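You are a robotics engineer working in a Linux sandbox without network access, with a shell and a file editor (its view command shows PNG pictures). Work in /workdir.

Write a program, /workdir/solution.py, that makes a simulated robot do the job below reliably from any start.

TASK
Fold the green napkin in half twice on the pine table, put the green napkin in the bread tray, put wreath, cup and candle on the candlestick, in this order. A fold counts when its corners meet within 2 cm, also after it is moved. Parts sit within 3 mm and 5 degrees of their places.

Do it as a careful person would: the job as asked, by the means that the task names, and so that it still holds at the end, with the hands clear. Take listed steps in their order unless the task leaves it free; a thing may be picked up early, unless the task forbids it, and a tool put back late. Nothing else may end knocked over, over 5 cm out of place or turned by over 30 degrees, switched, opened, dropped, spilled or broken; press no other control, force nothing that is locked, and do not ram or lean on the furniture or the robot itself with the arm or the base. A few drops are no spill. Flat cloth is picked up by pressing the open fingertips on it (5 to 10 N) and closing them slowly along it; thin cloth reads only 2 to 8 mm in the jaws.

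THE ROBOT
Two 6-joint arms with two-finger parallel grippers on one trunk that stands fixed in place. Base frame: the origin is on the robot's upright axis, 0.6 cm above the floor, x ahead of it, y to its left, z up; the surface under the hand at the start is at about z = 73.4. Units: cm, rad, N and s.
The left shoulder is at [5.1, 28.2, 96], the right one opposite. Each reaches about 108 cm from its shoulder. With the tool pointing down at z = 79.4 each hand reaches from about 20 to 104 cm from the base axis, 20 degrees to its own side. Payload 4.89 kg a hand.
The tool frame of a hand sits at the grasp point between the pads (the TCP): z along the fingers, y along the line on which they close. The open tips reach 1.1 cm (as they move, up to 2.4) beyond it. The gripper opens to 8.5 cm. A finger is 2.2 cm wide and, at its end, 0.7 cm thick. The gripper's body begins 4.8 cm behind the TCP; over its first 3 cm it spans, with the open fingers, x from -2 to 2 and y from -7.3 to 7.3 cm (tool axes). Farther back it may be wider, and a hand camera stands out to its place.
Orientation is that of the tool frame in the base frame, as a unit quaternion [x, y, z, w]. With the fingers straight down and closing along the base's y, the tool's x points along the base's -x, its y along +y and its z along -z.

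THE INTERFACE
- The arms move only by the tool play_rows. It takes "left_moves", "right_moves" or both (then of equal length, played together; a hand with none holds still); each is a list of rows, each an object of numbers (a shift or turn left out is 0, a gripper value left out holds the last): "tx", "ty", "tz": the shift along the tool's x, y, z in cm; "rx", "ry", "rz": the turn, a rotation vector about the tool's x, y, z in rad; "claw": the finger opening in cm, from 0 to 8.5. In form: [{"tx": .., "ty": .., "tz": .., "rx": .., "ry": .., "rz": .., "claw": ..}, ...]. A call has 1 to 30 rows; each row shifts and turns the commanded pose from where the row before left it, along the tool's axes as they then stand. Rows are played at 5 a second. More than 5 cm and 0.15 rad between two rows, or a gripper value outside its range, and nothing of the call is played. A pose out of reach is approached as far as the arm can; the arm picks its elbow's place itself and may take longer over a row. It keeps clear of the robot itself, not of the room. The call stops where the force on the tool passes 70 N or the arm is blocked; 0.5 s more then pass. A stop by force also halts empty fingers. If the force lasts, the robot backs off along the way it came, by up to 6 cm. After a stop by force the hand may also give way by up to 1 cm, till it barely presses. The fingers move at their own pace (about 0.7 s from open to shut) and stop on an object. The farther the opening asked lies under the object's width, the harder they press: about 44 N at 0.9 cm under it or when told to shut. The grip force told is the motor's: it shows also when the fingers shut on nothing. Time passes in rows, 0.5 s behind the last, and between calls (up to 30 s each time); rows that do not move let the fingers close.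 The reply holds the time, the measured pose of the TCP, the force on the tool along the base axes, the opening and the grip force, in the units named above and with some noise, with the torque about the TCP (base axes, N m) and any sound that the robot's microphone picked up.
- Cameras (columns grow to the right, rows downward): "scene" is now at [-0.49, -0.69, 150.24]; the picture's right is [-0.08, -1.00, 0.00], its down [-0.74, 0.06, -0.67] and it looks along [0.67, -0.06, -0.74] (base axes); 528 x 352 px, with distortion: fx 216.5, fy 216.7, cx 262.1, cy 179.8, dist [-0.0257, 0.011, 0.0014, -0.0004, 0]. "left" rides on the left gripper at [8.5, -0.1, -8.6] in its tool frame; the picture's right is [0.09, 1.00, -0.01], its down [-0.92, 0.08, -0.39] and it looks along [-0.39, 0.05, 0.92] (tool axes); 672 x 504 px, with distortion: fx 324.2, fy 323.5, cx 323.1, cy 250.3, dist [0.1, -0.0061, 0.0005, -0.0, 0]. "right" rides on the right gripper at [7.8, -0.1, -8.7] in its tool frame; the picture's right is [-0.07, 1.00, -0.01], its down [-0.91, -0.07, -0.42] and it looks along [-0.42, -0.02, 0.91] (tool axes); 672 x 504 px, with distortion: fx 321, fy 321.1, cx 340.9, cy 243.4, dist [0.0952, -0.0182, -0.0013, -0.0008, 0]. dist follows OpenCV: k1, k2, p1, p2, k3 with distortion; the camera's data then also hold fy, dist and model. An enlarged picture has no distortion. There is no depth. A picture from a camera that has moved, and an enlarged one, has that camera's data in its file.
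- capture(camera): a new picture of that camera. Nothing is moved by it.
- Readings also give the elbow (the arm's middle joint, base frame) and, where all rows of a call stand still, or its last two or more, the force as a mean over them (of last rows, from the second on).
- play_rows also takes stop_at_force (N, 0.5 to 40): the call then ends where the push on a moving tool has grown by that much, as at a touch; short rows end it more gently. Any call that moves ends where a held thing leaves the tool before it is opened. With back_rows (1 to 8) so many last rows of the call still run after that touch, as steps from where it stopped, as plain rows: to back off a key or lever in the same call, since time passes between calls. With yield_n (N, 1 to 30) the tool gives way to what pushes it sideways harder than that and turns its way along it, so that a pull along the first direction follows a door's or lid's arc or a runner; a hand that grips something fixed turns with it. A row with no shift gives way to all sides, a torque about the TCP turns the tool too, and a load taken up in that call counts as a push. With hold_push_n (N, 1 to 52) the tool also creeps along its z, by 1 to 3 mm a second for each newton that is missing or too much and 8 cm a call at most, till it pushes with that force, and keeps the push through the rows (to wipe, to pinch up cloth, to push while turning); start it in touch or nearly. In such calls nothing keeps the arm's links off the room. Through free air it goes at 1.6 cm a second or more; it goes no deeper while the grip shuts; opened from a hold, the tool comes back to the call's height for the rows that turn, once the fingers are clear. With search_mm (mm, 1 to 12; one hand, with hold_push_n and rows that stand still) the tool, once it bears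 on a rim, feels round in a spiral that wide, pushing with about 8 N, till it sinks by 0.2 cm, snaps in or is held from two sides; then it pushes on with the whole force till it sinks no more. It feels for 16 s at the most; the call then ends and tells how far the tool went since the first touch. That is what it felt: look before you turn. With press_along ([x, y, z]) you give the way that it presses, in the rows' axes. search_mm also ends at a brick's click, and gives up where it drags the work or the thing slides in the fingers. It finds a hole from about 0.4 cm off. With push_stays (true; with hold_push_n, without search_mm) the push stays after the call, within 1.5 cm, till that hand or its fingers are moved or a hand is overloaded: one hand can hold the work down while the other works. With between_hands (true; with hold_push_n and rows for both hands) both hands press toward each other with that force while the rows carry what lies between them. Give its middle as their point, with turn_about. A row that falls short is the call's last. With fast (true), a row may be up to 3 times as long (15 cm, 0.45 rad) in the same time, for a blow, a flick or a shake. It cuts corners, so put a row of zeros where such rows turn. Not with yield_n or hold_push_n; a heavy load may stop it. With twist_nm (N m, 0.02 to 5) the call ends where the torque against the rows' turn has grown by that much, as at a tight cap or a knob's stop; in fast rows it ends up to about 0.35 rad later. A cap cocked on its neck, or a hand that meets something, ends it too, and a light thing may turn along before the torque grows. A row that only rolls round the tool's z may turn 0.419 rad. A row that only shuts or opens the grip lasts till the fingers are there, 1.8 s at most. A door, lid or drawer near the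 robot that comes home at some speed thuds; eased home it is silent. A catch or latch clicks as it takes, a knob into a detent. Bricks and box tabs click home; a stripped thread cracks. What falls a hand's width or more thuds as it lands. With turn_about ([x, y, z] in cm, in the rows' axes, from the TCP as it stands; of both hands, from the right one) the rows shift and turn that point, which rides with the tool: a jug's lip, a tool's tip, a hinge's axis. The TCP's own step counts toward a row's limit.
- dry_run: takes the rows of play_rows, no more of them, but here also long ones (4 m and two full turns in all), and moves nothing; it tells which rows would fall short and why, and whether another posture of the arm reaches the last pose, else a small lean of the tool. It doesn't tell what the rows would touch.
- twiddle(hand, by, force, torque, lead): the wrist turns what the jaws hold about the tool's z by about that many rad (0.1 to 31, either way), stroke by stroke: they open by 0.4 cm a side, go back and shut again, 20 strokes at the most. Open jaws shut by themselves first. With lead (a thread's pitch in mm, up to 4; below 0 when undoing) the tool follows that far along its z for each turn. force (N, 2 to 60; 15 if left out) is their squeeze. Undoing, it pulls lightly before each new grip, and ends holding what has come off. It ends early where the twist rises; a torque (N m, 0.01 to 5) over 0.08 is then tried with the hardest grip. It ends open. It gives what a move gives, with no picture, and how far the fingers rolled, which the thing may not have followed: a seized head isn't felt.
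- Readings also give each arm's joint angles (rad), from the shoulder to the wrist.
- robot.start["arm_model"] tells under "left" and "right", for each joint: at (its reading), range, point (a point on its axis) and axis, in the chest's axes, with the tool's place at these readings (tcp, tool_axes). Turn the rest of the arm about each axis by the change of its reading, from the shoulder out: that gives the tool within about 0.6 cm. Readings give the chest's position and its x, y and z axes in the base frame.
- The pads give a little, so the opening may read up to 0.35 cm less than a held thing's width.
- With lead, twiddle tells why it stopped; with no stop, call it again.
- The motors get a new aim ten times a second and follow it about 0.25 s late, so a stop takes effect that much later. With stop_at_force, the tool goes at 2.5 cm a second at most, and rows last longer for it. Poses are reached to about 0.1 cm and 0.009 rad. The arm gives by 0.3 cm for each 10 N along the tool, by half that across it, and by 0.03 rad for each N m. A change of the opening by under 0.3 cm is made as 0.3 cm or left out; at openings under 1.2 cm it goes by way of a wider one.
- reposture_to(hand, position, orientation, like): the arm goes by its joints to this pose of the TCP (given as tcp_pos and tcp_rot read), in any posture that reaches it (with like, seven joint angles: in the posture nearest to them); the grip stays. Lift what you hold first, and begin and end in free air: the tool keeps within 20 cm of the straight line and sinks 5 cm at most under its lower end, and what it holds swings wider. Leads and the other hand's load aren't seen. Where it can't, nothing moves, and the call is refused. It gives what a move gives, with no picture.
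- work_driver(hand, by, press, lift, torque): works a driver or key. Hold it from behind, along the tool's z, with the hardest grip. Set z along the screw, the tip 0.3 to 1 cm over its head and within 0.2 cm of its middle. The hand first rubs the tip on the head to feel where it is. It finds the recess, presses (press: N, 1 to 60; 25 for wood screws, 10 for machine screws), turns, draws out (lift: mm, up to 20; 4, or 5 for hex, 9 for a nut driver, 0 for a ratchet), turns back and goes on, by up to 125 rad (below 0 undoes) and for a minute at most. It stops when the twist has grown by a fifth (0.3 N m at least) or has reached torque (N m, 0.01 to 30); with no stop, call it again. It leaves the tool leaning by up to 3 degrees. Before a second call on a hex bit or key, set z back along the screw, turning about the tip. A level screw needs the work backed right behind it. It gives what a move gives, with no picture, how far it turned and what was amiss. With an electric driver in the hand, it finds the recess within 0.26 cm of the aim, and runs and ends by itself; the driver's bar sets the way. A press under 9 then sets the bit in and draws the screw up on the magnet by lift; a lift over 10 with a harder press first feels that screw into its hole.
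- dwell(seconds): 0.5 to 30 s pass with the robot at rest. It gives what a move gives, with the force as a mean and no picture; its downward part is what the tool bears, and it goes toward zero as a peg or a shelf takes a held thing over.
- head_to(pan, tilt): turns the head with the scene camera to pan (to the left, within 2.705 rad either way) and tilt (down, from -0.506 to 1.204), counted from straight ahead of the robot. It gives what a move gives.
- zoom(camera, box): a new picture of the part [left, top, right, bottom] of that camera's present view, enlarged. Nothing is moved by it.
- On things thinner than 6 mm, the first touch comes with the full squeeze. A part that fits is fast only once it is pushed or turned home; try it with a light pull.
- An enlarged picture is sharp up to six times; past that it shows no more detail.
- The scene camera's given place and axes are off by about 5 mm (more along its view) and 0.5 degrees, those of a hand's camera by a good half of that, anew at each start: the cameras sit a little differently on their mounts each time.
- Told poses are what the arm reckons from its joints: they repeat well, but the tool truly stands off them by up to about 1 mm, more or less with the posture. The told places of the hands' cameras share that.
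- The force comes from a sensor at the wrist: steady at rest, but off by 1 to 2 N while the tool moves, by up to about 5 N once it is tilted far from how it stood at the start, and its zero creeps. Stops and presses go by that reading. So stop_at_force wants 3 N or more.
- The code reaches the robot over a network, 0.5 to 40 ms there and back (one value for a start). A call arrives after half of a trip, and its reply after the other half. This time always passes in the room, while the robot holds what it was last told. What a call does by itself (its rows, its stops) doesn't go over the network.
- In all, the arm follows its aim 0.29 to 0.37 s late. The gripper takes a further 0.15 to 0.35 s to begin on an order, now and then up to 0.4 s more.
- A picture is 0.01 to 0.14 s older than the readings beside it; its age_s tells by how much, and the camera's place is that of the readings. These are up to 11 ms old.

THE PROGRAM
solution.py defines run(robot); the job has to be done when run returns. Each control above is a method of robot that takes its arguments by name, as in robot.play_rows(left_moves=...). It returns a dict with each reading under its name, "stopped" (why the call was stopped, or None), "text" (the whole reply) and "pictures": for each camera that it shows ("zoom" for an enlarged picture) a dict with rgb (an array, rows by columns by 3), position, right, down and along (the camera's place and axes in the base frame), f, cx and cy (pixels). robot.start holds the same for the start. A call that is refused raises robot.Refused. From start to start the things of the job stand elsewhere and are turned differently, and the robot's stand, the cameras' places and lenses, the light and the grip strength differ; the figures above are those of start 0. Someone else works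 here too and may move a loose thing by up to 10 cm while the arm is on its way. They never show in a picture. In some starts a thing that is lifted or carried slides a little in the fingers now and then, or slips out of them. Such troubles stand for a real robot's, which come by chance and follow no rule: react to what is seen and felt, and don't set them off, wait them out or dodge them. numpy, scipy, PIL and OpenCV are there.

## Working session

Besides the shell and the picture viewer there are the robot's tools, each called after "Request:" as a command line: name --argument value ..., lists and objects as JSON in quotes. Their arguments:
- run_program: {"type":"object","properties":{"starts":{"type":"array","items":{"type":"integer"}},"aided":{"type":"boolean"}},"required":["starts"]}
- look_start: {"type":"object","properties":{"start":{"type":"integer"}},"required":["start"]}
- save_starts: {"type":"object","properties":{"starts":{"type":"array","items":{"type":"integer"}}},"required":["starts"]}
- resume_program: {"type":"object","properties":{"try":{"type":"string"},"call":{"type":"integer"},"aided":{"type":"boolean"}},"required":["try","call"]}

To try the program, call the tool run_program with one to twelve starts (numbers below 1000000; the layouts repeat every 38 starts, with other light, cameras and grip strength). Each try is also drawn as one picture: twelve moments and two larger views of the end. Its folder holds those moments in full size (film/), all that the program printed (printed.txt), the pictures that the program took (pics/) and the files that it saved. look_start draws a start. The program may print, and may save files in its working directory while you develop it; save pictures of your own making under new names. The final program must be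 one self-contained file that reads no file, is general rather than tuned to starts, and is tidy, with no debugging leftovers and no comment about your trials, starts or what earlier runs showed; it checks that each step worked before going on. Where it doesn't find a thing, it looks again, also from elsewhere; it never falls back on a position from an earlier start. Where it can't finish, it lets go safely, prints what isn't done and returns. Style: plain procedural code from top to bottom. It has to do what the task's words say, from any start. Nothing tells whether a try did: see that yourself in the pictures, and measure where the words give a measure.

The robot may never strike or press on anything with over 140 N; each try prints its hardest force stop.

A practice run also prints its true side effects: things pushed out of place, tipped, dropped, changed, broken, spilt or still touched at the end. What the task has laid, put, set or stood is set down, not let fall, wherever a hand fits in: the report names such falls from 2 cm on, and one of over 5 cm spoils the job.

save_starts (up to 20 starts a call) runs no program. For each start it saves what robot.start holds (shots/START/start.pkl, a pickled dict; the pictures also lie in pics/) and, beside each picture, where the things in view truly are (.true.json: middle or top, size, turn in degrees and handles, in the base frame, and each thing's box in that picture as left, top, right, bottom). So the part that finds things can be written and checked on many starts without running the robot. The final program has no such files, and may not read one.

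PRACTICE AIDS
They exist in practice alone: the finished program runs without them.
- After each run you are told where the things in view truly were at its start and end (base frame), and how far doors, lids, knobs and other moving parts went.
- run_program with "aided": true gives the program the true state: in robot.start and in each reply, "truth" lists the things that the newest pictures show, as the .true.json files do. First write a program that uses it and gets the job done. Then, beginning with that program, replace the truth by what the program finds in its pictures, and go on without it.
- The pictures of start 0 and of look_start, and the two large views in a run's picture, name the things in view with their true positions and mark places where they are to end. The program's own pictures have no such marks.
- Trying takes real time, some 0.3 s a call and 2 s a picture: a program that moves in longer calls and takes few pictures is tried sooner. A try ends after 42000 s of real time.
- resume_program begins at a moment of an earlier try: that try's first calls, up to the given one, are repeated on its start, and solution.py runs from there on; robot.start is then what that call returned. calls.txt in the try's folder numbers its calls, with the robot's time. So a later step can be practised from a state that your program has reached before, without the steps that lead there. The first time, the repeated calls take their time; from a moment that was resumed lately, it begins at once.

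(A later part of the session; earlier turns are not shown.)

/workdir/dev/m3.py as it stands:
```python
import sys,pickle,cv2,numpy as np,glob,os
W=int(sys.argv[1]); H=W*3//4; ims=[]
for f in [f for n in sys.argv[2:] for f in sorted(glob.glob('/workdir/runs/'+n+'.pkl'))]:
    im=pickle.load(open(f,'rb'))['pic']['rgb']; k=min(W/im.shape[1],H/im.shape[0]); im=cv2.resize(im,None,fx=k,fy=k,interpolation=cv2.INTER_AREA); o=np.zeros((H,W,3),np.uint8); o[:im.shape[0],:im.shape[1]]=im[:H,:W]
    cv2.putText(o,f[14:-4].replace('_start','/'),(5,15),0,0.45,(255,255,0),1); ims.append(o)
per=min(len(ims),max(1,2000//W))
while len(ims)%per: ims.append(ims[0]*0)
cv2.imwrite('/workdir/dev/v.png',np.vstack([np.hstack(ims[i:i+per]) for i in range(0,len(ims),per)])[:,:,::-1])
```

```bash
cd /workdir/dev && for s in 14 26 8; do echo == $s; grep -v "variant\|File\|^    \|Trace" ../runs/027_start$s/log.txt | cut -c1-190; done; python3 m3.py 490 '027_start14/0[01]*scene' '027_start14/02*scene'
```

```text
== 14
calib 616 0.06
t 75.8 ~slide 3.4,25.0 5.3,-14.9 45.2,-13.1 43.3,26.9 top 0.6 [[3.4, 24.9], [5.3, -15.0], [41.4, -13.3], [39.4, 26.6]] [110, 96, 0, 108]
t 85.8 ~slide 3.4,25.0 5.3,-14.9 45.2,-13.1 43.3,26.9 top 0.6 [[3.3, 24.9], [5.3, -15.1], [41.3, -13.3], [39.4, 26.6]] [86, 36, 1, 44]
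  plan -0.05 -6.47 [-0.33, 0.5] [0.0, 0.5] 22.1
t 91.8 ~slide -1.8,25.6 0.5,-13.8 38.1,-12.2 34.5,27.6 top 2.0 [[-1.0, 24.7], [1.8, -13.5], [38.2, -11.9], [34.6, 27.1]] [0, 17, 33, 29]
t 95.2 ~slide -1.8,25.6 0.5,-13.8 38.1,-12.2 34.5,27.6 top 2.0 [[-0.7, 24.8], [1.6, -13.3], [38.3, -12.4], [34.7, 26.9]] [0, 27, 29, 35]
  plan -0.06 -2.63 [0.17, -0.33] [0.0, 0.0] 5.95
t 100.4 ~slide -1.8,26.6 -1.6,-12.4 34.4,-13.5 33.3,26.6 top 2.1 [[-1.9, 25.8], [-2.1, -11.8], [34.7, -14.1], [33.4, 26.0]] [0, 28, 29, 36]
t 100.4 at edge -1.8,26.6 -1.6,-12.4 34.4,-13.5 33.3,26.6 top 2.1 2
  grip left 23.8 1.95 0.1 -0.7
  grip right -12.22 2.06 0.0 -0.7
t 112.1 ~closed 0.5,25.3 -0.5,-11.0 33.5,-13.5 32.4,26.5 top 1.9 0.21 0.17
t 115.0 ~lifted 0.1,25.4 -0.8,-10.9 25.2,-12.7 22.9,27.1 top 17.8 [[25.4, -12.7], [22.8, 27.2]] [19, 46, 83, 52]
t 122.3 ~laid 23.6,27.1 24.4,-9.6 27.1,-12.6 25.1,27.3 top 3.4
  hem ahead left 1 -0.68
  hem ahead right 1 -1.07
t 130.8 FOLD 23.3,26.7,1.6 25.7,-9.1,2.7 27.1,-12.8,0.1 25.2,27.2,0.1 | pairs 2.5 4.7 max 40.02 top 2.7 [2.1, 2.76, -0.08, 1.95]
Stopped because the napkin's corners do not meet. Not done: the first fold, the second fold, napkin in the tray, wreath on the candlestick, cup on the candlestick, candle in the candlestick.
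RuntimeError: the napkin's corners do not meet

== 26
calib 741 0.03
t 28.7 ~slide 6.0,27.1 7.1,-12.8 47.0,-11.7 45.9,28.2 top 0.0 [[6.1, 27.0], [7.0, -12.8], [46.9, -11.8], [46.0, 28.0]] [112, 108, 91, 111]
t 38.8 ~slide 6.0,27.1 7.1,-12.8 47.0,-11.7 45.9,28.2 top 0.0 [[6.1, 27.1], [7.0, -12.8], [46.9, -11.8], [46.0, 28.0]] [87, 41, 31, 41]
  plan -0.02 -8.73 [0.0, 0.0] [0.0, 0.0] 0.0
t 44.8 ~slide -1.4,27.7 -1.6,-12.4 38.3,-12.7 38.6,27.3 top 0.0 [[-1.4, 27.5], [-1.7, -12.3], [38.2, -12.7], [38.6, 27.2]] [0, 35, 30, 37]
  plan 0.01 -0.67 [0.0, 0.0] [0.0, 0.0] 0.0
t 49.5 ~slide -1.9,27.5 -2.0,-12.4 38.0,-12.6 38.0,27.5 top 0.0 [[-1.9, 27.4], [-2.0, -12.4], [38.0, -12.6], [38.0, 27.3]] [0, 35, 31, 37]
t 49.5 at edge -1.9,27.5 -2.0,-12.4 38.0,-12.6 38.0,27.5 top 0.0 2
  grip left 25.39 1.9 0.1 -0.6
  grip right -10.46 1.99 0.0 -0.2
t 60.7 ~closed -1.0,26.9 -0.9,-11.6 38.1,-12.6 38.0,27.5 top 2.2 0.13 0.17
t 63.5 ~lifted -0.6,26.9 -0.5,-11.7 29.3,-12.6 29.2,27.4 top 17.9 [[29.2, -12.7], [29.2, 27.2]] [35, 37, 71, 67]
t 71.2 ~laid 31.4,27.0 30.5,-12.0 32.4,-12.6 32.7,27.4 top 3.0
  hem ahead left 4 0.46
  hem ahead right 4 0.47
t 79.5 FOLD 32.3,26.8,0.0 32.0,-12.0,0.4 32.4,-12.6,0.0 32.6,27.4,0.0 | pairs 0.6 0.9 max 40.03 top 1.2 [0.12, -0.02, -0.04, 0.22]
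  far 27
t 79.5 ~slide 32.3,26.8 32.0,-12.0 32.4,-12.6 32.6,27.4 top 1.2 [[32.9, 27.2], [12.7, 27.3], [12.6, -12.6], [32.5, -12.6]] [74, 80, 95, 103]
t 85.8 ~slide 32.3,26.8 32.0,-12.0 32.4,-12.6 32.6,27.4 top 1.2 [[32.9, 27.2], [12.7, 27.3], [12.5, -12.6], [32.7, -12.6]] [64, 66, 59, 75]
  plan 1.57 -4.98 [-1.5, 2.0] [0.0, -1.0] 2.57
t 96.6 ~slide -1.7,16.0 37.2,15.5 37.7,16.0 -2.0,16.4 top 0.6 [[-2.0, 16.3], [-2.3, -3.6], [37.8, -4.0], [37.7, 15.8]] [0, 61, 40, 50]
t 96.6 at edge -1.7,16.0 37.2,15.5 37.7,16.0 -2.0,16.4 top 0.6 1
  grip left 13.84 2.05 -0.15 -0.6
  grip right 0.64 2.21 -0.15 -0.1
t 110.0 ~closed -1.0,15.9 36.6,15.7 37.3,16.2 -1.0,15.9 top 2.8 0.17 0.17
t 112.8 ~lifted -0.5,16.0 28.0,15.8 28.5,16.3 -0.6,16.0 top 18.5 [[28.7, -3.7], [28.5, 16.1]] [36, 73, 79, 83]
t 120.2 ~laid 30.5,15.8 31.8,16.2 32.0,16.9 30.5,15.8 top 3.8
  hem ahead left 11 0.87
  hem ahead right 13 2.34
  plan 0 9.69 [1.83, 0.0] [0.0, 0.0] 12.28
  t 147.1 ENDED out of reach ['right hand out of reach, approached as far as the arm can: row 2 (row 2: joint 3 at its end (1 is at the shoulder); short by 1.2 cm and 0.0 rad)'] ['lay_back',
  t 148.1 ENDED out of reach ['right hand out of reach, approached as far as the arm can: row 2 (row 2: joint 3 at its end (1 is at the shoulder); short by 3.6 cm and 0.0 rad)'] ['search', '
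  lost [2, 97, 0, 91]
t 151.8 ~slide -0.8,16.0 37.4,12.5 38.1,13.1 -1.2,16.0 top 1.4 [[-1.5, 17.1], [-3.7, -1.8], [35.9, -6.8], [38.1, 13.0]] [0, 97, 111, 95]
t 158.8 ~slide -0.8,16.0 37.4,12.5 38.1,13.1 -1.2,16.0 top 1.4 [[-1.5, 16.9], [-3.7, -1.8], [36.0, -6.9], [38.0, 13.2]] [0, 58, 43, 49]
  plan 0.09 0.53 [0.33, -1.0] [0.0, -3.5] 8.87
t 163.6 ~slide -1.2,11.1 37.1,11.1 37.8,11.7 -1.7,11.0 top 1.4 [[-2.1, 11.9], [-2.5, -6.9], [37.5, -8.4], [37.7, 11.8]] [0, 59, 39, 46]
  plan 0.0 0.09 [0.33, -0.5] [0.0, -1.0] 1.82
t 168.4 ~slide -1.2,10.1 37.1,10.4 37.8,11.1 -1.6,10.0 top 1.4 [[-2.1, 10.9], [-2.3, -8.0], [37.6, -9.0], [37.6, 11.2]] [0, 59, 38, 48]
t 168.4 at edge -1.2,10.1 37.1,10.4 37.8,11.1 -1.6,10.0 top 1.4 2
  grip left 8.37 2.16 -0.15 -0.6
  grip right -4.83 2.31 -0.15 -0.2
t 181.7 ~closed -0.6,10.0 37.0,10.4 37.7,11.1 -0.7,9.7 top 1.6 0.17 0.0
  plan 0 4.14 [0.0, -0.33] [0.0, -0.5] 0.13
t 203.9 ~slide 1.1,9.5 39.1,11.3 39.7,12.0 0.9,9.2 top 1.4 [[0.7, 10.4], [2.7, -8.5], [40.3, -8.2], [39.7, 11.9]] [102, 98, 100, 106]
t 209.2 ~slide 1.1,9.5 39.1,11.3 39.7,12.0 0.9,9.2 top 1.4 [[0.8, 10.3], [2.7, -8.5], [40.3, -8.2], [39.7, 12.0]] [64, 65, 40, 57]
  plan -0.04 -3.94 [0.0, 0.0] [0.0, 0.0] 0.0
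t 214.2 ~slide -2.4,10.1 35.6,10.7 36.3,11.4 -2.6,9.8 top 1.4 [[-2.7, 11.1], [-1.4, -7.9], [36.3, -8.8], [36.2, 11.5]] [0, 63, 41, 48]
  plan -0.01 -0.17 [0.0, 0.0] [0.0, 0.0] 0.0
t 219.0 ~slide -2.5,10.2 35.5,10.6 36.2,11.3 -2.6,9.9 top 1.4 [[-2.7, 11.2], [-1.6, -7.9], [36.1, -8.9], [36.1, 11.3]] [0, 61, 40, 48]
  plan -0.0 -0.05 [0.0, 0.0] [0.0, 0.0] 0.0
t 223.7 ~slide -2.4,10.3 35.5,10.6 36.2,11.2 -2.6,10.0 top 1.3 [[-2.7, 11.2], [-1.6, -7.8], [36.1, -8.9], [36.1, 11.3]] [0, 61, 40, 48]
t 223.7 at edge -2.4,10.3 35.5,10.6 36.2,11.2 -2.6,10.0 top 1.3 3
  grip left 8.7 2.55 -0.15 -0.6
  grip right -4.48 1.79 -0.15 -0.2
t 237.0 ~closed -0.9,10.2 35.6,10.6 36.3,11.2 -0.8,10.1 top 2.1 0.17 0.17
t 239.8 ~lifted -0.5,10.2 26.8,10.2 27.4,11.0 -0.6,10.0 top 17.7 [[27.4, -9.1], [27.3, 10.8]] [42, 59, 85, 65]
t 247.0 ~laid 28.8,9.8 30.0,11.0 30.2,11.8 28.7,9.6 top 2.7
  hem ahead left 10 0.65
  hem ahead right 16 2.74
  plan 0 10.03 [2.0, 0.0] [0.0, 0.0] 13.8
Stopped because the napkin's corners do not meet. Not done: the second fold, napkin in the tray, wreath on the candlestick, cup on the candlestick, candle in the candlestick.
RuntimeError: the napkin's corners do not meet

== 8
calib 807 0.04
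t 26.1 ~slide 10.2,18.0 10.0,-22.0 50.0,-22.1 50.2,17.9 top 0.0 [[10.3, 17.9], [10.0, -22.0], [50.0, -22.2], [50.2, 17.8]] [112, 102, 103, 106]
t 35.6 ~slide 10.2,18.0 10.0,-22.0 50.0,-22.1 50.2,17.9 top 0.0 [[10.3, 17.9], [10.0, -22.1], [49.9, -22.3], [50.2, 17.8]] [82, 39, 34, 42]
  plan 0.0 -12.34 [0.0, -0.5] [0.0, -0.5] 8.54
t 42.8 ~slide -0.2,17.9 -0.1,-22.0 39.9,-22.0 39.9,18.0 top 0.0 [[-0.1, 17.9], [-0.1, -22.1], [39.8, -22.1], [39.9, 18.0]] [0, 37, 36, 31]
t 46.0 ~slide -0.2,17.9 -0.1,-22.0 39.9,-22.0 39.9,18.0 top 0.0 [[-0.0, 17.9], [-0.1, -22.1], [39.9, -22.1], [39.9, 18.0]] [0, 35, 36, 37]
  plan -0.0 -2.14 [0.0, -0.33] [0.0, -0.5] 3.06
t 51.0 ~slide -1.7,17.7 -1.1,-22.3 38.9,-21.6 38.2,18.4 top 0.0 [[-1.7, 17.6], [-1.1, -22.4], [38.8, -21.7], [38.2, 18.4]] [0, 37, 36, 32]
  plan -0.02 -0.78 [0.0, -0.33] [0.0, -0.5] 3.44
t 56.0 ~slide -2.1,17.7 -1.9,-22.3 38.1,-22.0 37.8,18.0 top 0.1 [[-2.2, 17.7], [-1.9, -22.4], [38.1, -22.0], [37.8, 18.0]] [0, 37, 36, 32]
t 56.0 at edge -2.1,17.7 -1.9,-22.3 38.1,-22.0 37.8,18.0 top 0.1 3
  grip left 15.67 2.18 0.0 -0.7
  grip right -20.29 1.9 0.3 -0.7
t 67.8 ~closed -1.4,17.0 -0.8,-21.4 38.4,-21.5 37.2,18.5 top 2.8 0.17 0.17
t 70.7 ~lifted -0.8,17.0 -0.5,-21.5 29.4,-21.7 28.5,18.3 top 18.5 [[29.3, -21.8], [28.6, 18.3]] [34, 34, 80, 56]
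t 78.1 ~laid 28.1,17.8 28.3,-21.0 33.1,-21.5 32.4,18.5 top 3.3
  hem ahead left 3 4.17
  t 87.3 ENDED out of reach ["right hand out of reach, approached as far as the arm can: row 15 (row 15: the arm would meet the robot's body; short by 1.0 cm and 0.0 rad)"] ['lay_over', 'lay
  plan 0 9.92 [1.67, -0.5] [0.0, -0.5] 20.4
  lost [0, 74, 0, 80]
t 110.0 ~slide -3.4,16.3 -1.9,-22.0 36.9,-21.3 35.3,18.7 top 0.5 [[-4.5, 16.9], [-3.1, -22.6], [36.9, -21.4], [35.4, 18.6]] [0, 79, 96, 88]
t 114.5 ~slide -3.4,16.3 -1.9,-22.0 36.9,-21.3 35.3,18.7 top 0.5 [[-4.4, 16.8], [-3.1, -22.5], [36.9, -21.4], [35.5, 18.7]] [0, 37, 35, 27]
  plan -0.05 1.55 [0.33, -0.67] [0.0, -1.0] 5.79
t 119.5 ~slide -2.9,16.5 -2.0,-21.7 36.8,-21.6 35.9,18.4 top 0.5 [[-4.0, 17.1], [-3.1, -22.3], [36.8, -21.8], [35.9, 18.6]] [0, 37, 33, 33]
t 122.8 ~slide -2.8,16.5 -2.0,-21.7 36.8,-21.6 35.9,18.4 top 0.5 [[-4.0, 17.1], [-3.1, -22.2], [36.8, -21.8], [36.0, 18.7]] [0, 35, 34, 29]
  plan -0.04 1.32 [0.0, -0.67] [0.0, -1.0] 5.63
t 127.8 ~slide -2.9,16.7 -1.9,-21.5 37.0,-21.6 36.0,18.4 top 1.2 [[-3.9, 17.1], [-3.0, -22.2], [37.0, -21.9], [36.0, 18.5]] [0, 37, 34, 33]
  plan -0.04 1.24 [0.0, -0.67] [0.0, -1.0] 5.92
t 132.9 ~slide -1.9,17.0 -1.8,-21.3 37.3,-21.7 35.9,18.3 top 1.7 [[-3.7, 17.2], [-3.0, -22.1], [37.2, -22.0], [36.0, 18.2]] [0, 38, 33, 33]
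  plan -0.02 1.16 [0.0, -0.33] [0.0, -0.5] 5.24
t 137.9 ~slide -1.4,17.0 -1.2,-21.3 37.3,-21.7 35.9,18.3 top 1.7 [[-3.7, 17.3], [-3.0, -22.1], [37.2, -22.0], [36.0, 18.1]] [0, 37, 33, 31]
  plan -0.02 1.13 [0.0, -0.33] [0.0, -0.5] 4.97
t 143.2 ~slide -0.9,17.1 -0.9,-21.2 37.3,-21.7 35.9,18.3 top 1.7 [[-3.6, 17.4], [-3.0, -21.9], [37.2, -22.1], [36.0, 18.0]] [0, 37, 33, 30]
  plan -0.02 1.13 [0.0, -0.33] [0.0, -0.5] 5.06
t 148.2 ~slide -0.6,17.1 -0.7,-21.2 37.3,-21.7 35.9,18.3 top 1.7 [[-3.6, 17.4], [-3.1, -21.9], [37.2, -22.1], [36.0, 18.0]] [0, 33, 33, 32]
  plan -0.02 1.17 [0.0, -0.33] [0.0, -0.5] 5.17
t 153.3 ~slide -0.5,17.0 -0.1,-21.3 37.3,-21.7 35.9,18.3 top 1.7 [[-3.7, 17.3], [-3.0, -22.0], [37.2, -22.0], [36.0, 18.2]] [0, 36, 33, 32]
  plan -0.02 1.15 [0.0, -0.33] [0.0, -0.5] 5.31
Stopped because the napkin could not be brought to the table's edge. Not done: the first fold, the second fold, napkin in the tray, wreath on the candlestick, cup on the candlestick, candle 
RuntimeError: the napkin could not be brought to the table's edge
```

View /workdir/dev/v.png

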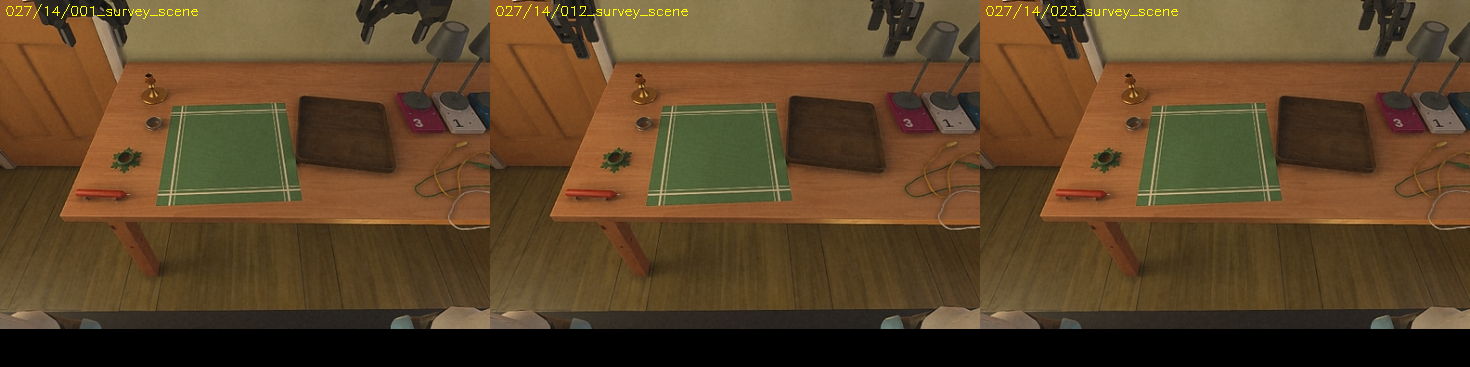

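```bash
cd /workdir/dev && wc -l src/*.py p4.py mk.sh logs.sh && cat mk.sh logs.sh p4.py && cat src/00_head.py src/10_motion.py
```

```text
   38 src/00_head.py
  162 src/10_motion.py
   97 src/20_pictures.py
  121 src/25_things.py
  139 src/30_survey.py
  315 src/40_cloth.py
  338 src/60_parts.py
   30 src/90_run.py
   51 src/dbg.py
   12 p4.py
    1 mk.sh
    1 logs.sh
 1305 total
cd /workdir/dev/src; cat [0-9]*.py dbg.py $1 > /workdir/solution.py; python3 -m pyflakes /workdir/solution.py 2>/dev/null || python3 -m py_compile /workdir/solution.py
for d in $(ls -d /workdir/runs/* | tail -$1); do echo "== $(basename $d)"; grep -v "~" $d/log.txt | grep -E "${2:-.}" | cut -c1-200; done

def variant(job):
    c = TRUTH['green napkin']['centre'][:2] if job.robot.aided else [0, 0]
    LAY=[[70.9, -5.0], [61.0, -8.6], [56.6, -6.2], [63.4, -2.4], [62.1, -0.1], [53.4, 5.3], [60.6, -7.3], [69.4, 1.2], [60.2, -3.7], [59.6, 4.9], [63.7, 0.3], [57.2, -4.5], [64.5, 8.7], [77.2, 5.5], [64.3, 5.0], [65.1, -1.2], [69.9, -9.0], [62.5, -3.6], [64.2, -1.8], [71.9, -10.3], [58.7, 8.0], [53.4, 6.7], [69.6, -4.9], [69.9, -6.3], [59.3, 2.8], [60.9, 0.0], [72.8, 15.9], [61.3, -5.6], [66.6, 4.6], [73.0, -4.9], [50.6, 8.1], [62.3, -12.4], [58.7, -5.6], [58.6, -10.3], [71.6, 2.3], [68.0, -6.0], [69.2, 2.9], [63.1, -9.3]]
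    n = int(np.argmin(np.linalg.norm(np.array(LAY) - c, axis=1)))
    A = [(15, 26, 0.1), (4, 22.5, 0.4), (-5, 13.5, 0.7), (-10.5, 1.5, 0.7)]
    B = [(15, 26, 0.1), (-6.5, 4.5, 0.7), (-10.5, 1.5, 0.7)]
    V.update(lay=A, pat=[])
    if n % 2: V.update(lay=B)
    if n in (26, 21): V.update(pat=[(-11.5, 0), (-7.5, 8)])
    if n == 8: V1.update(back=3.2)
    print('variant', n, V)
"""Folds the napkin twice, lays it in the tray, and puts wreath, cup and candle on the candlestick.

Lengths are in cm and angles in rad. Places are given in the table frame: its origin lies on the
near edge of the table top, x points across the table away from the robot, y to the left, z up.
"""
from types import SimpleNamespace

import cv2
import numpy as np
from scipy import ndimage
from scipy.optimize import least_squares
from scipy.signal import fftconvolve
from scipy.spatial.transform import Rotation

HANDS = ("left", "right")
SIDE = {"left": 1, "right": -1}
UP = np.array([0.0, 0.0, 1.0])
DOWN = np.diag([-1.0, 1.0, -1.0])   # tool axes with the fingers straight down
CLEAR = 16.0                        # height at which a hand passes over everything on the table
PITCH = 0.25                        # spacing of the points on a map of the table
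SLANT = 0.67                        # lean that puts a hand's camera straight above its fingertips

# Nominal shapes. A round thing is known by a circle (radius, height) and by its colour in a band of radii;
# all its circular edges lie in the range of rims. A seat's height is a share of the candlestick's.
STICK = SimpleNamespace(name="candlestick", radius=4.8, height=0.3, colour="brass", band=(0.0, 4.6), rims=(4.4, 5.2))
WREATH = SimpleNamespace(name="wreath", radius=2.2, height=1.5, colour="leaf", band=(2.2, 4.0), rims=(1.85, 2.8),
                         width=5.2, grip=1.15, seat=0.10)
CUP = SimpleNamespace(name="cup", radius=2.65, height=1.5, colour="grey", band=(1.2, 2.7), rims=(2.2, 2.95),
                      width=5.4, grip=0.95, seat=0.74)
SOCKET_RIMS = (0.95, 1.45)
CANDLE_WIDTH = 2.1

# Where to look from: a hand at this offset from the middle of the work area, or the scene camera (None).
CLOTH_VIEWS = [None, (0, 10), (0, -10)]
TRAY_VIEWS = [None, (0, -30), (-10, -20), (5, -15)]
PART_VIEWS = [(0, 29), None, (-12, 20), (12, 20), (0, 0), (0, -25)]


# ---------------------------------------------------------------- geometry

def turn_x(angle):
    return Rotation.from_rotvec([angle, 0, 0]).as_matrix()


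def turn_y(angle):
    return Rotation.from_rotvec([0, angle, 0]).as_matrix()


def turn_z(angle):
    return Rotation.from_rotvec([0, 0, angle]).as_matrix()


def along(angle):
    """The level unit vector with this heading."""
    return np.stack([np.cos(angle), np.sin(angle), 0 * angle], axis=-1)


def heading_of(vector):
    return float(np.arctan2(vector[1], vector[0]))


def wrap(angle, period=2 * np.pi):
    return (angle + period / 2) % period - period / 2


def at_height(point, z):
    return np.array([point[0], point[1], z], float)


def lean_and_yaw(axes):
    """Tool axes as a lean from straight down (two numbers) and a yaw."""
    pivot = np.cross(UP, -axes[:, 2])
    sine = np.linalg.norm(pivot)
    lean = pivot / max(sine, 1e-9) * np.arctan2(sine, -axes[2, 2])
    level = Rotation.from_rotvec(-lean).as_matrix() @ axes @ DOWN
    return np.array([lean[0], lean[1], heading_of(level[:, 0])])


def between(start, end, share):
    """A pose on the way between two others. The yaw never passes the wrist's stop."""
    a, b = lean_and_yaw(start[1]), lean_and_yaw(end[1])
    lean_x, lean_y, yaw = a + share * (b - a)
    axes = Rotation.from_rotvec([lean_x, lean_y, 0]).as_matrix() @ turn_z(yaw) @ DOWN
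    return start[0] + share * (end[0] - start[0]), axes


def tip_reach(opening):
    return float(np.interp(opening, [0, 2, 4, 6, 8.5], [2.46, 2.47, 2.31, 1.95, 1.15]))


def tips_at(point, axes, opening=0.0):
    """The tool pose that has the middle between the fingertips at this point."""
    return np.asarray(point, float) - axes[:, 2] * tip_reach(opening), axes


# ---------------------------------------------------------------- moving

def pose(job, hand):
    """The tool's place and axes in the table frame."""
    axes = Rotation.from_quat(job.now[hand + "_tcp_rot"]).as_matrix()
    return (job.now[hand + "_tcp_pos"] - job.origin) @ job.axes, job.axes.T @ axes


def gap(job, hand):
    return job.now[hand + "_finger_gap"]


def rows_through(start, poses, claws):
    rows = []
    for goal, claw in zip(poses, claws):
        shift = (goal[0] - start[0]) @ start[1]
        turn = Rotation.from_matrix(start[1].T @ goal[1]).as_rotvec()
        row = dict(zip(("tx", "ty", "tz", "rx", "ry", "rz"), map(float, [*shift, *turn])))
        if claw is not None:
            row["claw"] = float(claw)
        rows.append(row)
        start = goal
    return rows


def play(job, rows, **options):
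    """Plays rows for one or both hands. Returns why they ended early, or None."""
    for first in range(0, len(next(iter(rows.values()))), 30):
        moves = {hand + "_moves": some[first:first + 30] for hand, some in rows.items()}
        job.now = job.robot.play_rows(**moves, **options)
        if job.now["stopped"]:
            return job.now["stopped"]
        if "out of reach" in job.now["text"]:
            return "out of reach"
    return None


def follow(job, paths, claws=None, **options):
    """Takes each hand through its list of poses, one row for each."""
    rows = {}
    for hand, poses in paths.items():
        openings = claws if isinstance(claws, list) else [claws] * len(poses)
        rows[hand] = rows_through(pose(job, hand), poses, openings)
    return play(job, rows, **options)


def move(job, goals, step=4.5, claw=None, **options):
    """Takes each hand straight to its goal pose."""
    count = 1
    for hand, goal in goals.items():
        way = [between(pose(job, hand), goal, k / 8) for k in range(9)]
        turn = 8 * max(Rotation.from_matrix(a[1].T @ b[1]).magnitude() for a, b in zip(way, way[1:]))
        length = np.linalg.norm(way[-1][0] - way[0][0])
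        count = max(count, int(np.ceil(length / step)), int(np.ceil(turn / 0.14)))
    paths = {hand: [between(pose(job, hand), goal, (k + 1) / count) for k in range(count)]
             for hand, goal in goals.items()}
    return follow(job, paths, claw, **options)


def shift(job, hands, by, **options):
    return move(job, {hand: (pose(job, hand)[0] + by, pose(job, hand)[1]) for hand in hands}, **options)


def in_reach(job, paths):
    """Whether the hands could go through these poses from where they are."""
    moves = {}
    for hand, poses in paths.items():
        way = [pose(job, hand)]
        for goal in poses:
            way += [between(way[-1], goal, share) for share in (1 / 3, 2 / 3, 1)]
        moves[hand + "_moves"] = rows_through(way[0], way[1:], [None] * len(way))
    return "fall short" not in job.robot.dry_run(**moves)["text"]


def clear_of_stick(job, poses):
    """Whether a hand in these poses keeps off the candlestick. Balls stand for fingers, body and camera."""
    balls = np.array([[0, 0, 0, 3], [0, 4, -5, 3], [0, -4, -5, 3], [0, 0, -10, 4.5], [0, 0, -17, 5.5], [8.7, 0, -9.7, 2.6]])
    for place, axes in poses:
        centres = place + balls[:, :3] @ axes.T - job.socket
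        centres[:, 2] = np.maximum(centres[:, 2], 0)
        if np.any(np.linalg.norm(centres, axis=1) < balls[:, 3] + 2.8):
            return False
    return True


def set_claw(job, hand, opening):
    return play(job, {hand: [{"claw": opening}, {}, {}]})


def rise(job, hands, **options):
    low = [hand for hand in hands if pose(job, hand)[0][2] < CLEAR - 1]
    if low:
        move(job, {hand: (at_height(pose(job, hand)[0], CLEAR), pose(job, hand)[1]) for hand in low}, **options)


def park(job, hands=HANDS):
    """Raises the hands out of the scene camera's view of the table."""
    rise(job, hands)
    goals = {}
    for hand in hands:
        place = at_height((np.array([52.0, 27.0 * SIDE[hand], 0]) - job.origin) @ job.axes, 45)
        if np.linalg.norm(place - pose(job, hand)[0]) > 3:
            goals[hand] = place, turn_z(np.clip(lean_and_yaw(pose(job, hand)[1])[2], -2.2, 2.2)) @ DOWN
    if goals:
        move(job, goals)
```

```bash
cd /workdir/dev && cat src/20_pictures.py src/25_things.py
```

```text
# ---------------------------------------------------------------- pictures

def camera_pose(job, picture):
    """A picture's viewpoint and axes (right, down, along) in the table frame, with the mount's error taken out."""
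    axes = np.column_stack([picture["right"], picture["down"], picture["along"]])
    error, mount = job.mount_error[picture["camera"]], picture["mount"]
    place = picture["position"] + mount @ error[:3]
    axes = Rotation.from_rotvec(mount @ error[3:]).as_matrix() @ axes
    return (place - job.origin) @ job.axes, job.axes.T @ axes


def project(job, picture, points):
    """Pixel columns and rows of points in the table frame; far outside for points out of view."""
    place, axes = camera_pose(job, picture)
    seen = (points - place) @ axes
    depth = np.maximum(seen[..., 2], 1e-3)
    x, y = np.clip(seen[..., 0] / depth, -1.7, 1.7), np.clip(seen[..., 1] / depth, -1.7, 1.7)
    k1, k2, p1, p2, k3 = picture.get("dist", np.zeros(5))
    r2 = x * x + y * y
    gain = 1 + r2 * (k1 + r2 * (k2 + r2 * k3))
    x, y = x * gain + 2 * p1 * x * y + p2 * (r2 + 2 * x * x), y * gain + 2 * p2 * x * y + p1 * (r2 + 2 * y * y)
    return picture["cx"] + picture["f"] * x, picture["cy"] + picture.get("fy", picture["f"]) * y


def colours(job, picture, points):
    """The colours at a two-dimensional array of points; NaN outside the picture."""
    u, v = project(job, picture, points)
    return cv2.remap(picture["rgb"].astype(np.float32), u.astype(np.float32), v.astype(np.float32),
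                     cv2.INTER_LINEAR, borderMode=cv2.BORDER_CONSTANT, borderValue=(np.nan,) * 3)


def look(job, camera, points=None):
    """A new picture, enlarged on the given points if there are any."""
    whole = job.robot.capture(camera=camera)["pictures"][camera]
    extra = {"camera": camera, "mount": np.column_stack([whole["right"], whole["down"], whole["along"]])}
    whole = {**whole, **extra}
    if points is None:
        return whole
    u, v = project(job, whole, points)
    size = np.array(whole["rgb"].shape[1::-1])
    low, high = np.array([u.min(), v.min()]), np.array([u.max(), v.max()])
    margin = np.maximum(size / 6 - (high - low), 2) / 2
    box = np.clip([low - margin, high + margin], 0, size).astype(int).ravel()
    if min(box[2:] - box[:2]) < 16:
        return whole
    return {**job.robot.zoom(camera=camera, box=box.tolist())["pictures"]["zoom"], **extra}


def circle(centre, radius, count=24):
    return centre + radius * along(np.arange(count) * 2 * np.pi / count)


def grid(centre, half, pitch):
    """A level square of points round a centre. The first index runs along x."""
    steps = np.arange(-half, half + pitch / 2, pitch)
    x, y = np.meshgrid(steps, steps, indexing="ij")
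    return centre + np.stack([x, y, 0 * x], axis=-1)


def profiles(start, end, offsets, count=40):
    """Rows of points across a line. Positive offsets lie to its right."""
    return np.linspace(start, end, count)[:, None] + offsets[:, None] * along(heading_of(end - start) - np.pi / 2)


def is_green(rgb):
    return rgb[..., 1] > 1.06 * np.maximum(rgb[..., 0], rgb[..., 2]) + 3


def is_wood(rgb):
    return (rgb[..., 0] > 0.98 * rgb[..., 1]) & (rgb[..., 0] > 1.25 * rgb[..., 2] + 4)


def rectangle(centre, heading, length, width):
    """Corners in anticlockwise order. For heading 0: near left, near right, far right, far left."""
    return centre + np.array([[-1, 1, 0], [-1, -1, 0], [1, -1, 0], [1, 1, 0]]) * [length / 2, width / 2, 0] @ turn_z(heading).T


def box_round(points, margin):
    centre, size, degrees = cv2.minAreaRect(points[:, :2].astype(np.float32))
    return rectangle(at_height(centre, points[0, 2]), np.radians(degrees), *np.add(size, 2 * margin))


def side_lengths(corners):
    return np.linalg.norm(np.roll(corners, -1, axis=0) - corners, axis=1)


def sides(corners):
    return list(zip(corners, np.roll(corners, -1, axis=0)))


def right_of(points, start, end):
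    """How far points lie to the right of a line, which is outside for the sides of an outline."""
    return (points - start) @ along(heading_of(end - start) - np.pi / 2)


def outside(points, corners):
    return np.max([right_of(points, *side) for side in sides(corners)], axis=0)


# ---------------------------------------------------------------- finding things

def table_map(job, picture, z):
    """A picture redrawn as seen from straight above, and sorted by colour against the table top's own."""
    points = grid(at_height(job.middle, z), 70, PITCH)
    rgb = cv2.GaussianBlur(colours(job, picture, points), (3, 3), 0)
    tints = np.log(rgb + 8) @ np.array([[1, -1, 0], [0, 1, -1], [0, 1, 0]]).T
    wood = tints[is_wood(rgb) & np.all(np.abs(points - job.middle)[..., :2] < [24, 42], axis=-1)]
    usual = np.median(wood[wood[:, 2] >= np.median(wood[:, 2])], axis=0) if len(wood) else np.nan
    redder, yellower, lighter = np.moveaxis(tints - usual, -1, 0)
    return points, rgb, {
        "cloth": is_green(rgb),
        "leaf": (redder < -0.26) & (yellower > -0.25),
        "grey": (redder < -0.04) & (redder + yellower < -0.15) & ~is_green(rgb),
        "brass": (redder > -0.15) & (yellower > -0.05),
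        "red": (redder > 0.22) & (redder > yellower + 0.15),
        "dark": (lighter < -0.62) & ~is_green(rgb) & (points[..., 0] > 0),
        "bare": (np.abs(redder) < 0.1) & (np.abs(yellower) < 0.12) & (lighter > -0.45),
    }


def in_work_area(job, points):
    return np.all(np.abs(points - job.middle)[..., :2] < [40, 55], axis=-1)


def find_patch(job, picture, colour, width, length, z):
    """The rectangle round the patch of this colour that comes closest to the given size, or None."""
    points, _, masks = table_map(job, picture, z)
    rim = min(0.3 * width, 6.0)
    closed = cv2.morphologyEx(masks[colour].astype(np.uint8), cv2.MORPH_CLOSE, np.ones([1 + 2 * round(rim / 2)] * 2))
    cores, count = ndimage.label(ndimage.distance_transform_edt(ndimage.binary_fill_holes(closed)) * PITCH > rim)
    best, least = None, 0.5
    for label in range(1, count + 1):
        corners = box_round(points[cores == label], rim)
        misfit = np.abs(np.log(np.sort(side_lengths(corners)[:2]) / [width, length])).sum()
        if misfit < least and in_work_area(job, corners.mean(axis=0)):
            best, least = corners, misfit
    return best


def roundness(rgb, radii, pitch):
    """For each radius and each place on a map, how well edges follow all quarters of that circle (at most 1)."""
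    slopes = np.gradient(cv2.GaussianBlur(np.log(rgb + 15), (0, 0), 0.8), axis=(0, 1))
    edges = np.nan_to_num(((slopes[0] + 1j * slopes[1]) ** 2).sum(axis=2))
    edges /= np.abs(edges) + 0.002
    offsets = np.round(grid(np.zeros(3), int(max(radii) / pitch) + 3, 1)) @ [1, 1j, 0]
    scores = []
    for radius in radii:
        arc = np.exp(-(np.abs(offsets) - radius / pitch) ** 2) * (offsets.real > 0) * (offsets.imag >= 0)
        quarters = [np.rot90(arc / arc.sum(), k) * np.exp(-2j * np.angle(offsets)) for k in range(4)]
        scores.append(np.min([fftconvolve(edges, quarter, "same").real for quarter in quarters], axis=0))
    return np.array(scores)


def find_round_thing(job, picture, thing):
    """Roughly where a round thing stands on the table beside the napkin, or None."""
    points, rgb, masks = table_map(job, picture, thing.height)
    wreathed = thing is STICK and job.wreathed
    distance = np.linalg.norm(grid(np.zeros(3), 5, PITCH), axis=-1)
    band = (distance >= thing.band[0]) & (distance <= thing.band[1])
    score = roundness(rgb, thing.radius * np.array([0.93, 1, 1.07]), PITCH).max(axis=0)
    score *= fftconvolve(masks["leaf" if wreathed else thing.colour], band / band.sum(), "same")
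    score *= in_work_area(job, points) & (outside(points, job.napkin) > 1)
    if thing is not STICK:
        score *= np.linalg.norm((points - job.socket)[..., :2], axis=-1) > 3
    return points.reshape(-1, 3)[score.argmax()] if score.max() > (0.13 if wreathed else 0.3) else None


def concentricity(job, picture, centre, rims):
    """How well the edges along spokes from a centre fall on the same radii."""
    spokes = circle(0, 1, 120)[:, None] * np.arange(*rims, 0.02)[:, None]
    rgb = ndimage.gaussian_filter1d(np.log(colours(job, picture, centre + spokes) + 15), 0.8, axis=1)
    edges = np.nan_to_num((np.gradient(rgb, axis=1) ** 2).sum(axis=2))
    return ((edges / (edges + 0.0005)).mean(axis=0) ** 3).sum()


def find_circles(job, picture, guess, rims, spread):
    """The common middle of level circles near a guess and the radius of the clearest, or None."""
    pitch = 0.025 + 0.006 * rims[1]
    points, radii = grid(guess, rims[1] + spread + 0.2, pitch), np.arange(*rims, pitch)
    score = np.maximum(roundness(colours(job, picture, points), radii, pitch) - 0.3, 0)
    score *= np.linalg.norm(points - guess, axis=-1) < spread
    row, column = np.unravel_index((score ** 2).sum(axis=0).argmax(), score.shape[1:])
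    job.dbg = score[:, row, column].max() + 0.3  #DBG
    if not score.any():
        return None
    centre = points[row, column]
    for half, step in ((0.3, 0.06), (0.06, 0.02)):
        centre = max(grid(centre, half, step).reshape(-1, 3), key=lambda place: concentricity(job, picture, place, rims))
    return centre, radii[score[:, row, column].argmax()]


def look_for_circles(job, camera, guess, rims, spread):
    return find_circles(job, look(job, camera, circle(guess, rims[1] + spread + 0.5)), guess, rims, spread)


def look_at_table(job):
    return look(job, "scene", rectangle(job.middle, 0, 74, 116))


def look_from_above(job, offset):
    """A hand camera's picture from high above a place this far from the middle of the work area."""
    hand = "left" if offset[1] >= 0 else "right"
    park(job, [other for other in HANDS if other != hand])
    rise(job, [hand])
    move(job, {hand: (at_height(job.middle[:2] + offset, 33), turn_z(-SIDE[hand] * np.pi / 2) @ DOWN)}, claw=8.5)
    return look(job, hand)


def search(job, name, offsets, finder, *description):
    """Looks for a thing from one viewpoint after another. An offset of None stands for the scene camera."""
    for offset in offsets:
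        if offset is None:
            park(job)
        found = finder(job, look_at_table(job) if offset is None else look_from_above(job, offset), *description)
        if found is not None:
            return found
        print("  not seen", name, offset)  #DBG
    raise RuntimeError(f"the {name} was not found")
```

```bash
cd /workdir/dev && cat src/30_survey.py
```

```text
# ---------------------------------------------------------------- finding the napkin

def hem_points(job, picture, start, end, spread):
    """Points near a line at which green cloth gives way to wood."""
    points = profiles(start, end, np.arange(-spread - 0.4, spread + 1.2, 0.04))[1:-1]
    found = []
    for row, rgb in zip(points, cv2.blur(np.nan_to_num(colours(job, picture, points)), (3, 1))):
        green = np.lib.stride_tricks.sliding_window_view(is_green(rgb), 36)
        for first in np.flatnonzero(green[:, :8].all(axis=1) & ~green[:, 8] & ~green[:, 14:].any(axis=1))[:1]:
            tint = rgb[first:first + 24] @ [-1, 1, 0]
            if is_wood(rgb[first + 23]):
                found.append(row[first + np.argmin(tint > (tint[0] + tint[-1]) / 2)])
    found, eye = np.reshape(found, (-1, 3)), camera_pose(job, picture)[0]
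    return found[eye[2] > 0.55 * np.linalg.norm(found - eye, axis=1)]


def moved(points, pivot, turn, by):
    return pivot + by + (points - pivot) @ turn_z(turn).T


def track_outline(job, corners):
    """Fits an expected outline of the cloth to what all three cameras show. None if it doesn't lie about there."""
    centre = corners.mean(axis=0)
    pictures = [look(job, "scene", centre + 1.3 * (corners - centre)), *(look(job, hand) for hand in HANDS)]

    def outline(values):
        return moved(corners, centre, values[2] / 20, at_height(values, 0)) + np.pad(values[3:].reshape(4, 2), ((0, 0), (0, 1)))

    def misfit(values):
        errors = [np.arcsinh(right_of(points, *side) / 0.2) for points, side in zip(hems, sides(outline(values)))]
        return np.concatenate([values[:3] / 10, values[3:] / 0.25, *errors])

    values = np.zeros(11)
    for spread in (3, 1.5, 0.7):
        hems = [np.vstack([hem_points(job, picture, *side, spread) for picture in pictures]) for side in sides(outline(values))]
        hems = [points[points[:, 0] > 1] for points in hems]
        values = least_squares(misfit, values).x
    counts = np.reshape([len(points) for points in hems], (2, 2))
    job.dbg = counts.ravel()  #DBG
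    return outline(values) if counts.sum(axis=0).min() >= 12 else None


def find_napkin(job):
    """Updates the napkin's outline, and looks for it afresh if it isn't where it was. Its corners keep their order."""
    found = track_outline(job, job.napkin)
    if found is None:
        print("  lost", job.dbg)  #DBG
        shape = job.napkin - job.napkin.mean(axis=0)
        patch = search(job, "napkin", CLOTH_VIEWS, find_patch, "cloth", *np.sort(side_lengths(shape)[:2]), 0.1)
        patch = max((np.roll(patch, k, axis=0) for k in range(4)), key=lambda corners: np.sum(corners * shape))
        turn = heading_of(patch[1] - patch[0]) - heading_of(shape[1] - shape[0])
        found = track_outline(job, moved(shape, 0, turn, patch.mean(axis=0)))
    if found is None:
        raise RuntimeError("the napkin does not lie flat on the table")
    job.napkin = found


# ---------------------------------------------------------------- survey

def calibrate(job, pictures, corners, spread):
    """Finds the errors of the camera mounts that make all pictures agree on the flat napkin's outline."""
    cameras = list(job.mount_error)
    leeway = np.concatenate([np.repeat([0.5, 0.009] if camera == "scene" else [0.3, 0.005], 3) for camera in cameras])
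    sightings = []
    for picture in pictures:
        place, axes = camera_pose(job, picture)
        for side, (start, end) in enumerate(sides(corners)):
            sightings.append((picture, side, (hem_points(job, picture, start, end, spread) - place) @ axes))

    def misfit(values):
        job.mount_error = dict(zip(cameras, values[8:].reshape(-1, 6)))
        outline = sides(corners + np.pad(values[:8].reshape(4, 2), ((0, 0), (0, 1))))
        errors = [values[8:] / leeway]
        for picture, side, rays in sightings:
            place, axes = camera_pose(job, picture)
            rays = rays @ axes.T
            off = right_of(place + rays * (corners[0, 2] - place[2]) / rays[:, 2:], *outline[side])
            errors.append(np.arcsinh(off / 0.2))
        return np.concatenate(errors)

    values = least_squares(misfit, np.zeros(8 + len(leeway)), x_scale=np.concatenate([np.ones(8), leeway])).x
    misfit(values)
    job.dbg = misfit(values)[18:] * 0.2  #DBG
    return corners + np.pad(values[:8].reshape(4, 2), ((0, 0), (0, 1)))


def find_table_edge(job, pictures, corners):
    """A point on the table's near edge and the heading across it: the line that all pictures show in one place."""
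    middle = at_height(corners.mean(axis=0), 0)
    offsets = np.arange(15, 50, 0.05)
    best = (0, None, None)
    for heading in np.arange(-0.3, 0.3, 0.003):
        points = profiles(middle - 36 * along(heading - np.pi / 2), middle + 36 * along(heading - np.pi / 2), offsets, 48)
        bare = outside(points, corners)[:, 2:-2] > 0.4
        steps = []
        for picture in pictures:
            rgb = np.log(colours(job, picture, points) + 10)
            steps.append(np.where(bare, np.minimum(np.abs(rgb[:, 4:] - rgb[:, :-4]).sum(axis=2), 1), np.nan))
        score = np.nansum(steps, axis=(0, 1)) / (np.isfinite(steps).sum(axis=(0, 1)) + 20)
        if score.max() > best[0]:
            best = (score.max(), middle - offsets[2 + np.argmax(score)] * along(heading), heading)
    return best[1:]


def survey(job):
    """Sets up the table frame and calibrates the cameras on the flat napkin."""
    job.now = job.robot.head_to(pan=0, tilt=0.85)
    corners = search(job, "napkin", CLOTH_VIEWS, find_patch, "cloth", 40, 40, 0.1)
    for _ in range(3):
        centre, pictures = corners.mean(axis=0), []
        for x, y, z, yaw, roll, lean in [(-6, 18, 24, 0.5, 0, 0), (2, 19, 15, -0.8, -0.5, 0), (-8, 20, 15, -2.5, 0, -0.6),
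                                         (-16, 20, 22, -1.57, 0, 0), (-13, 12, 7, -1.57, 0, 0)]:
            move(job, {hand: tips_at(centre + [x, y * side, z], turn_y(lean) @ turn_x(roll * side) @ turn_z(yaw * side) @ DOWN)
                       for hand, side in SIDE.items()}, claw=8.5)
            pictures += [look(job, hand) for hand in HANDS]
        shift(job, ["left"], -4 * UP, step=1, claw=5)
        touched = shift(job, ["left"], -5.8 * UP, step=0.2, stop_at_force=4)
        height = pose(job, "left")[0][2] - tip_reach(5) - 0.1
        corners = search(job, "napkin", CLOTH_VIEWS, find_patch, "cloth", 40, 40, 0.1)
        if touched and np.linalg.norm(corners.mean(axis=0) - centre) < 0.3:
            break
    else:
        raise RuntimeError("the table could not be measured")
    job.origin = job.origin + height * UP
    pictures.append(look(job, "scene", circle(centre, 31)))
    for spread in (4.5, 3, 1, 0.6):
        corners = calibrate(job, pictures, corners, spread)
    over_table = [picture for picture in pictures if camera_pose(job, picture)[0][0] > centre[0] - 19]
    point, heading = find_table_edge(job, over_table, corners)
    origin = (point @ along(heading) - 0.2) * along(heading)
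    job.origin, job.axes = job.origin + origin, turn_z(heading)
    corners = (corners - origin) @ job.axes
    job.napkin = np.roll(corners, -np.argmax(corners @ [-1, 1, 0]), axis=0)
    job.middle = np.array([28, job.napkin[:, 1].mean(), 0])
    place, axes = pose(job, "left")
    job.left_camera = (camera_pose(job, look(job, "left"))[0] - place) @ axes
    print("calib", len(job.dbg), job.dbg.std())  #DBG
```

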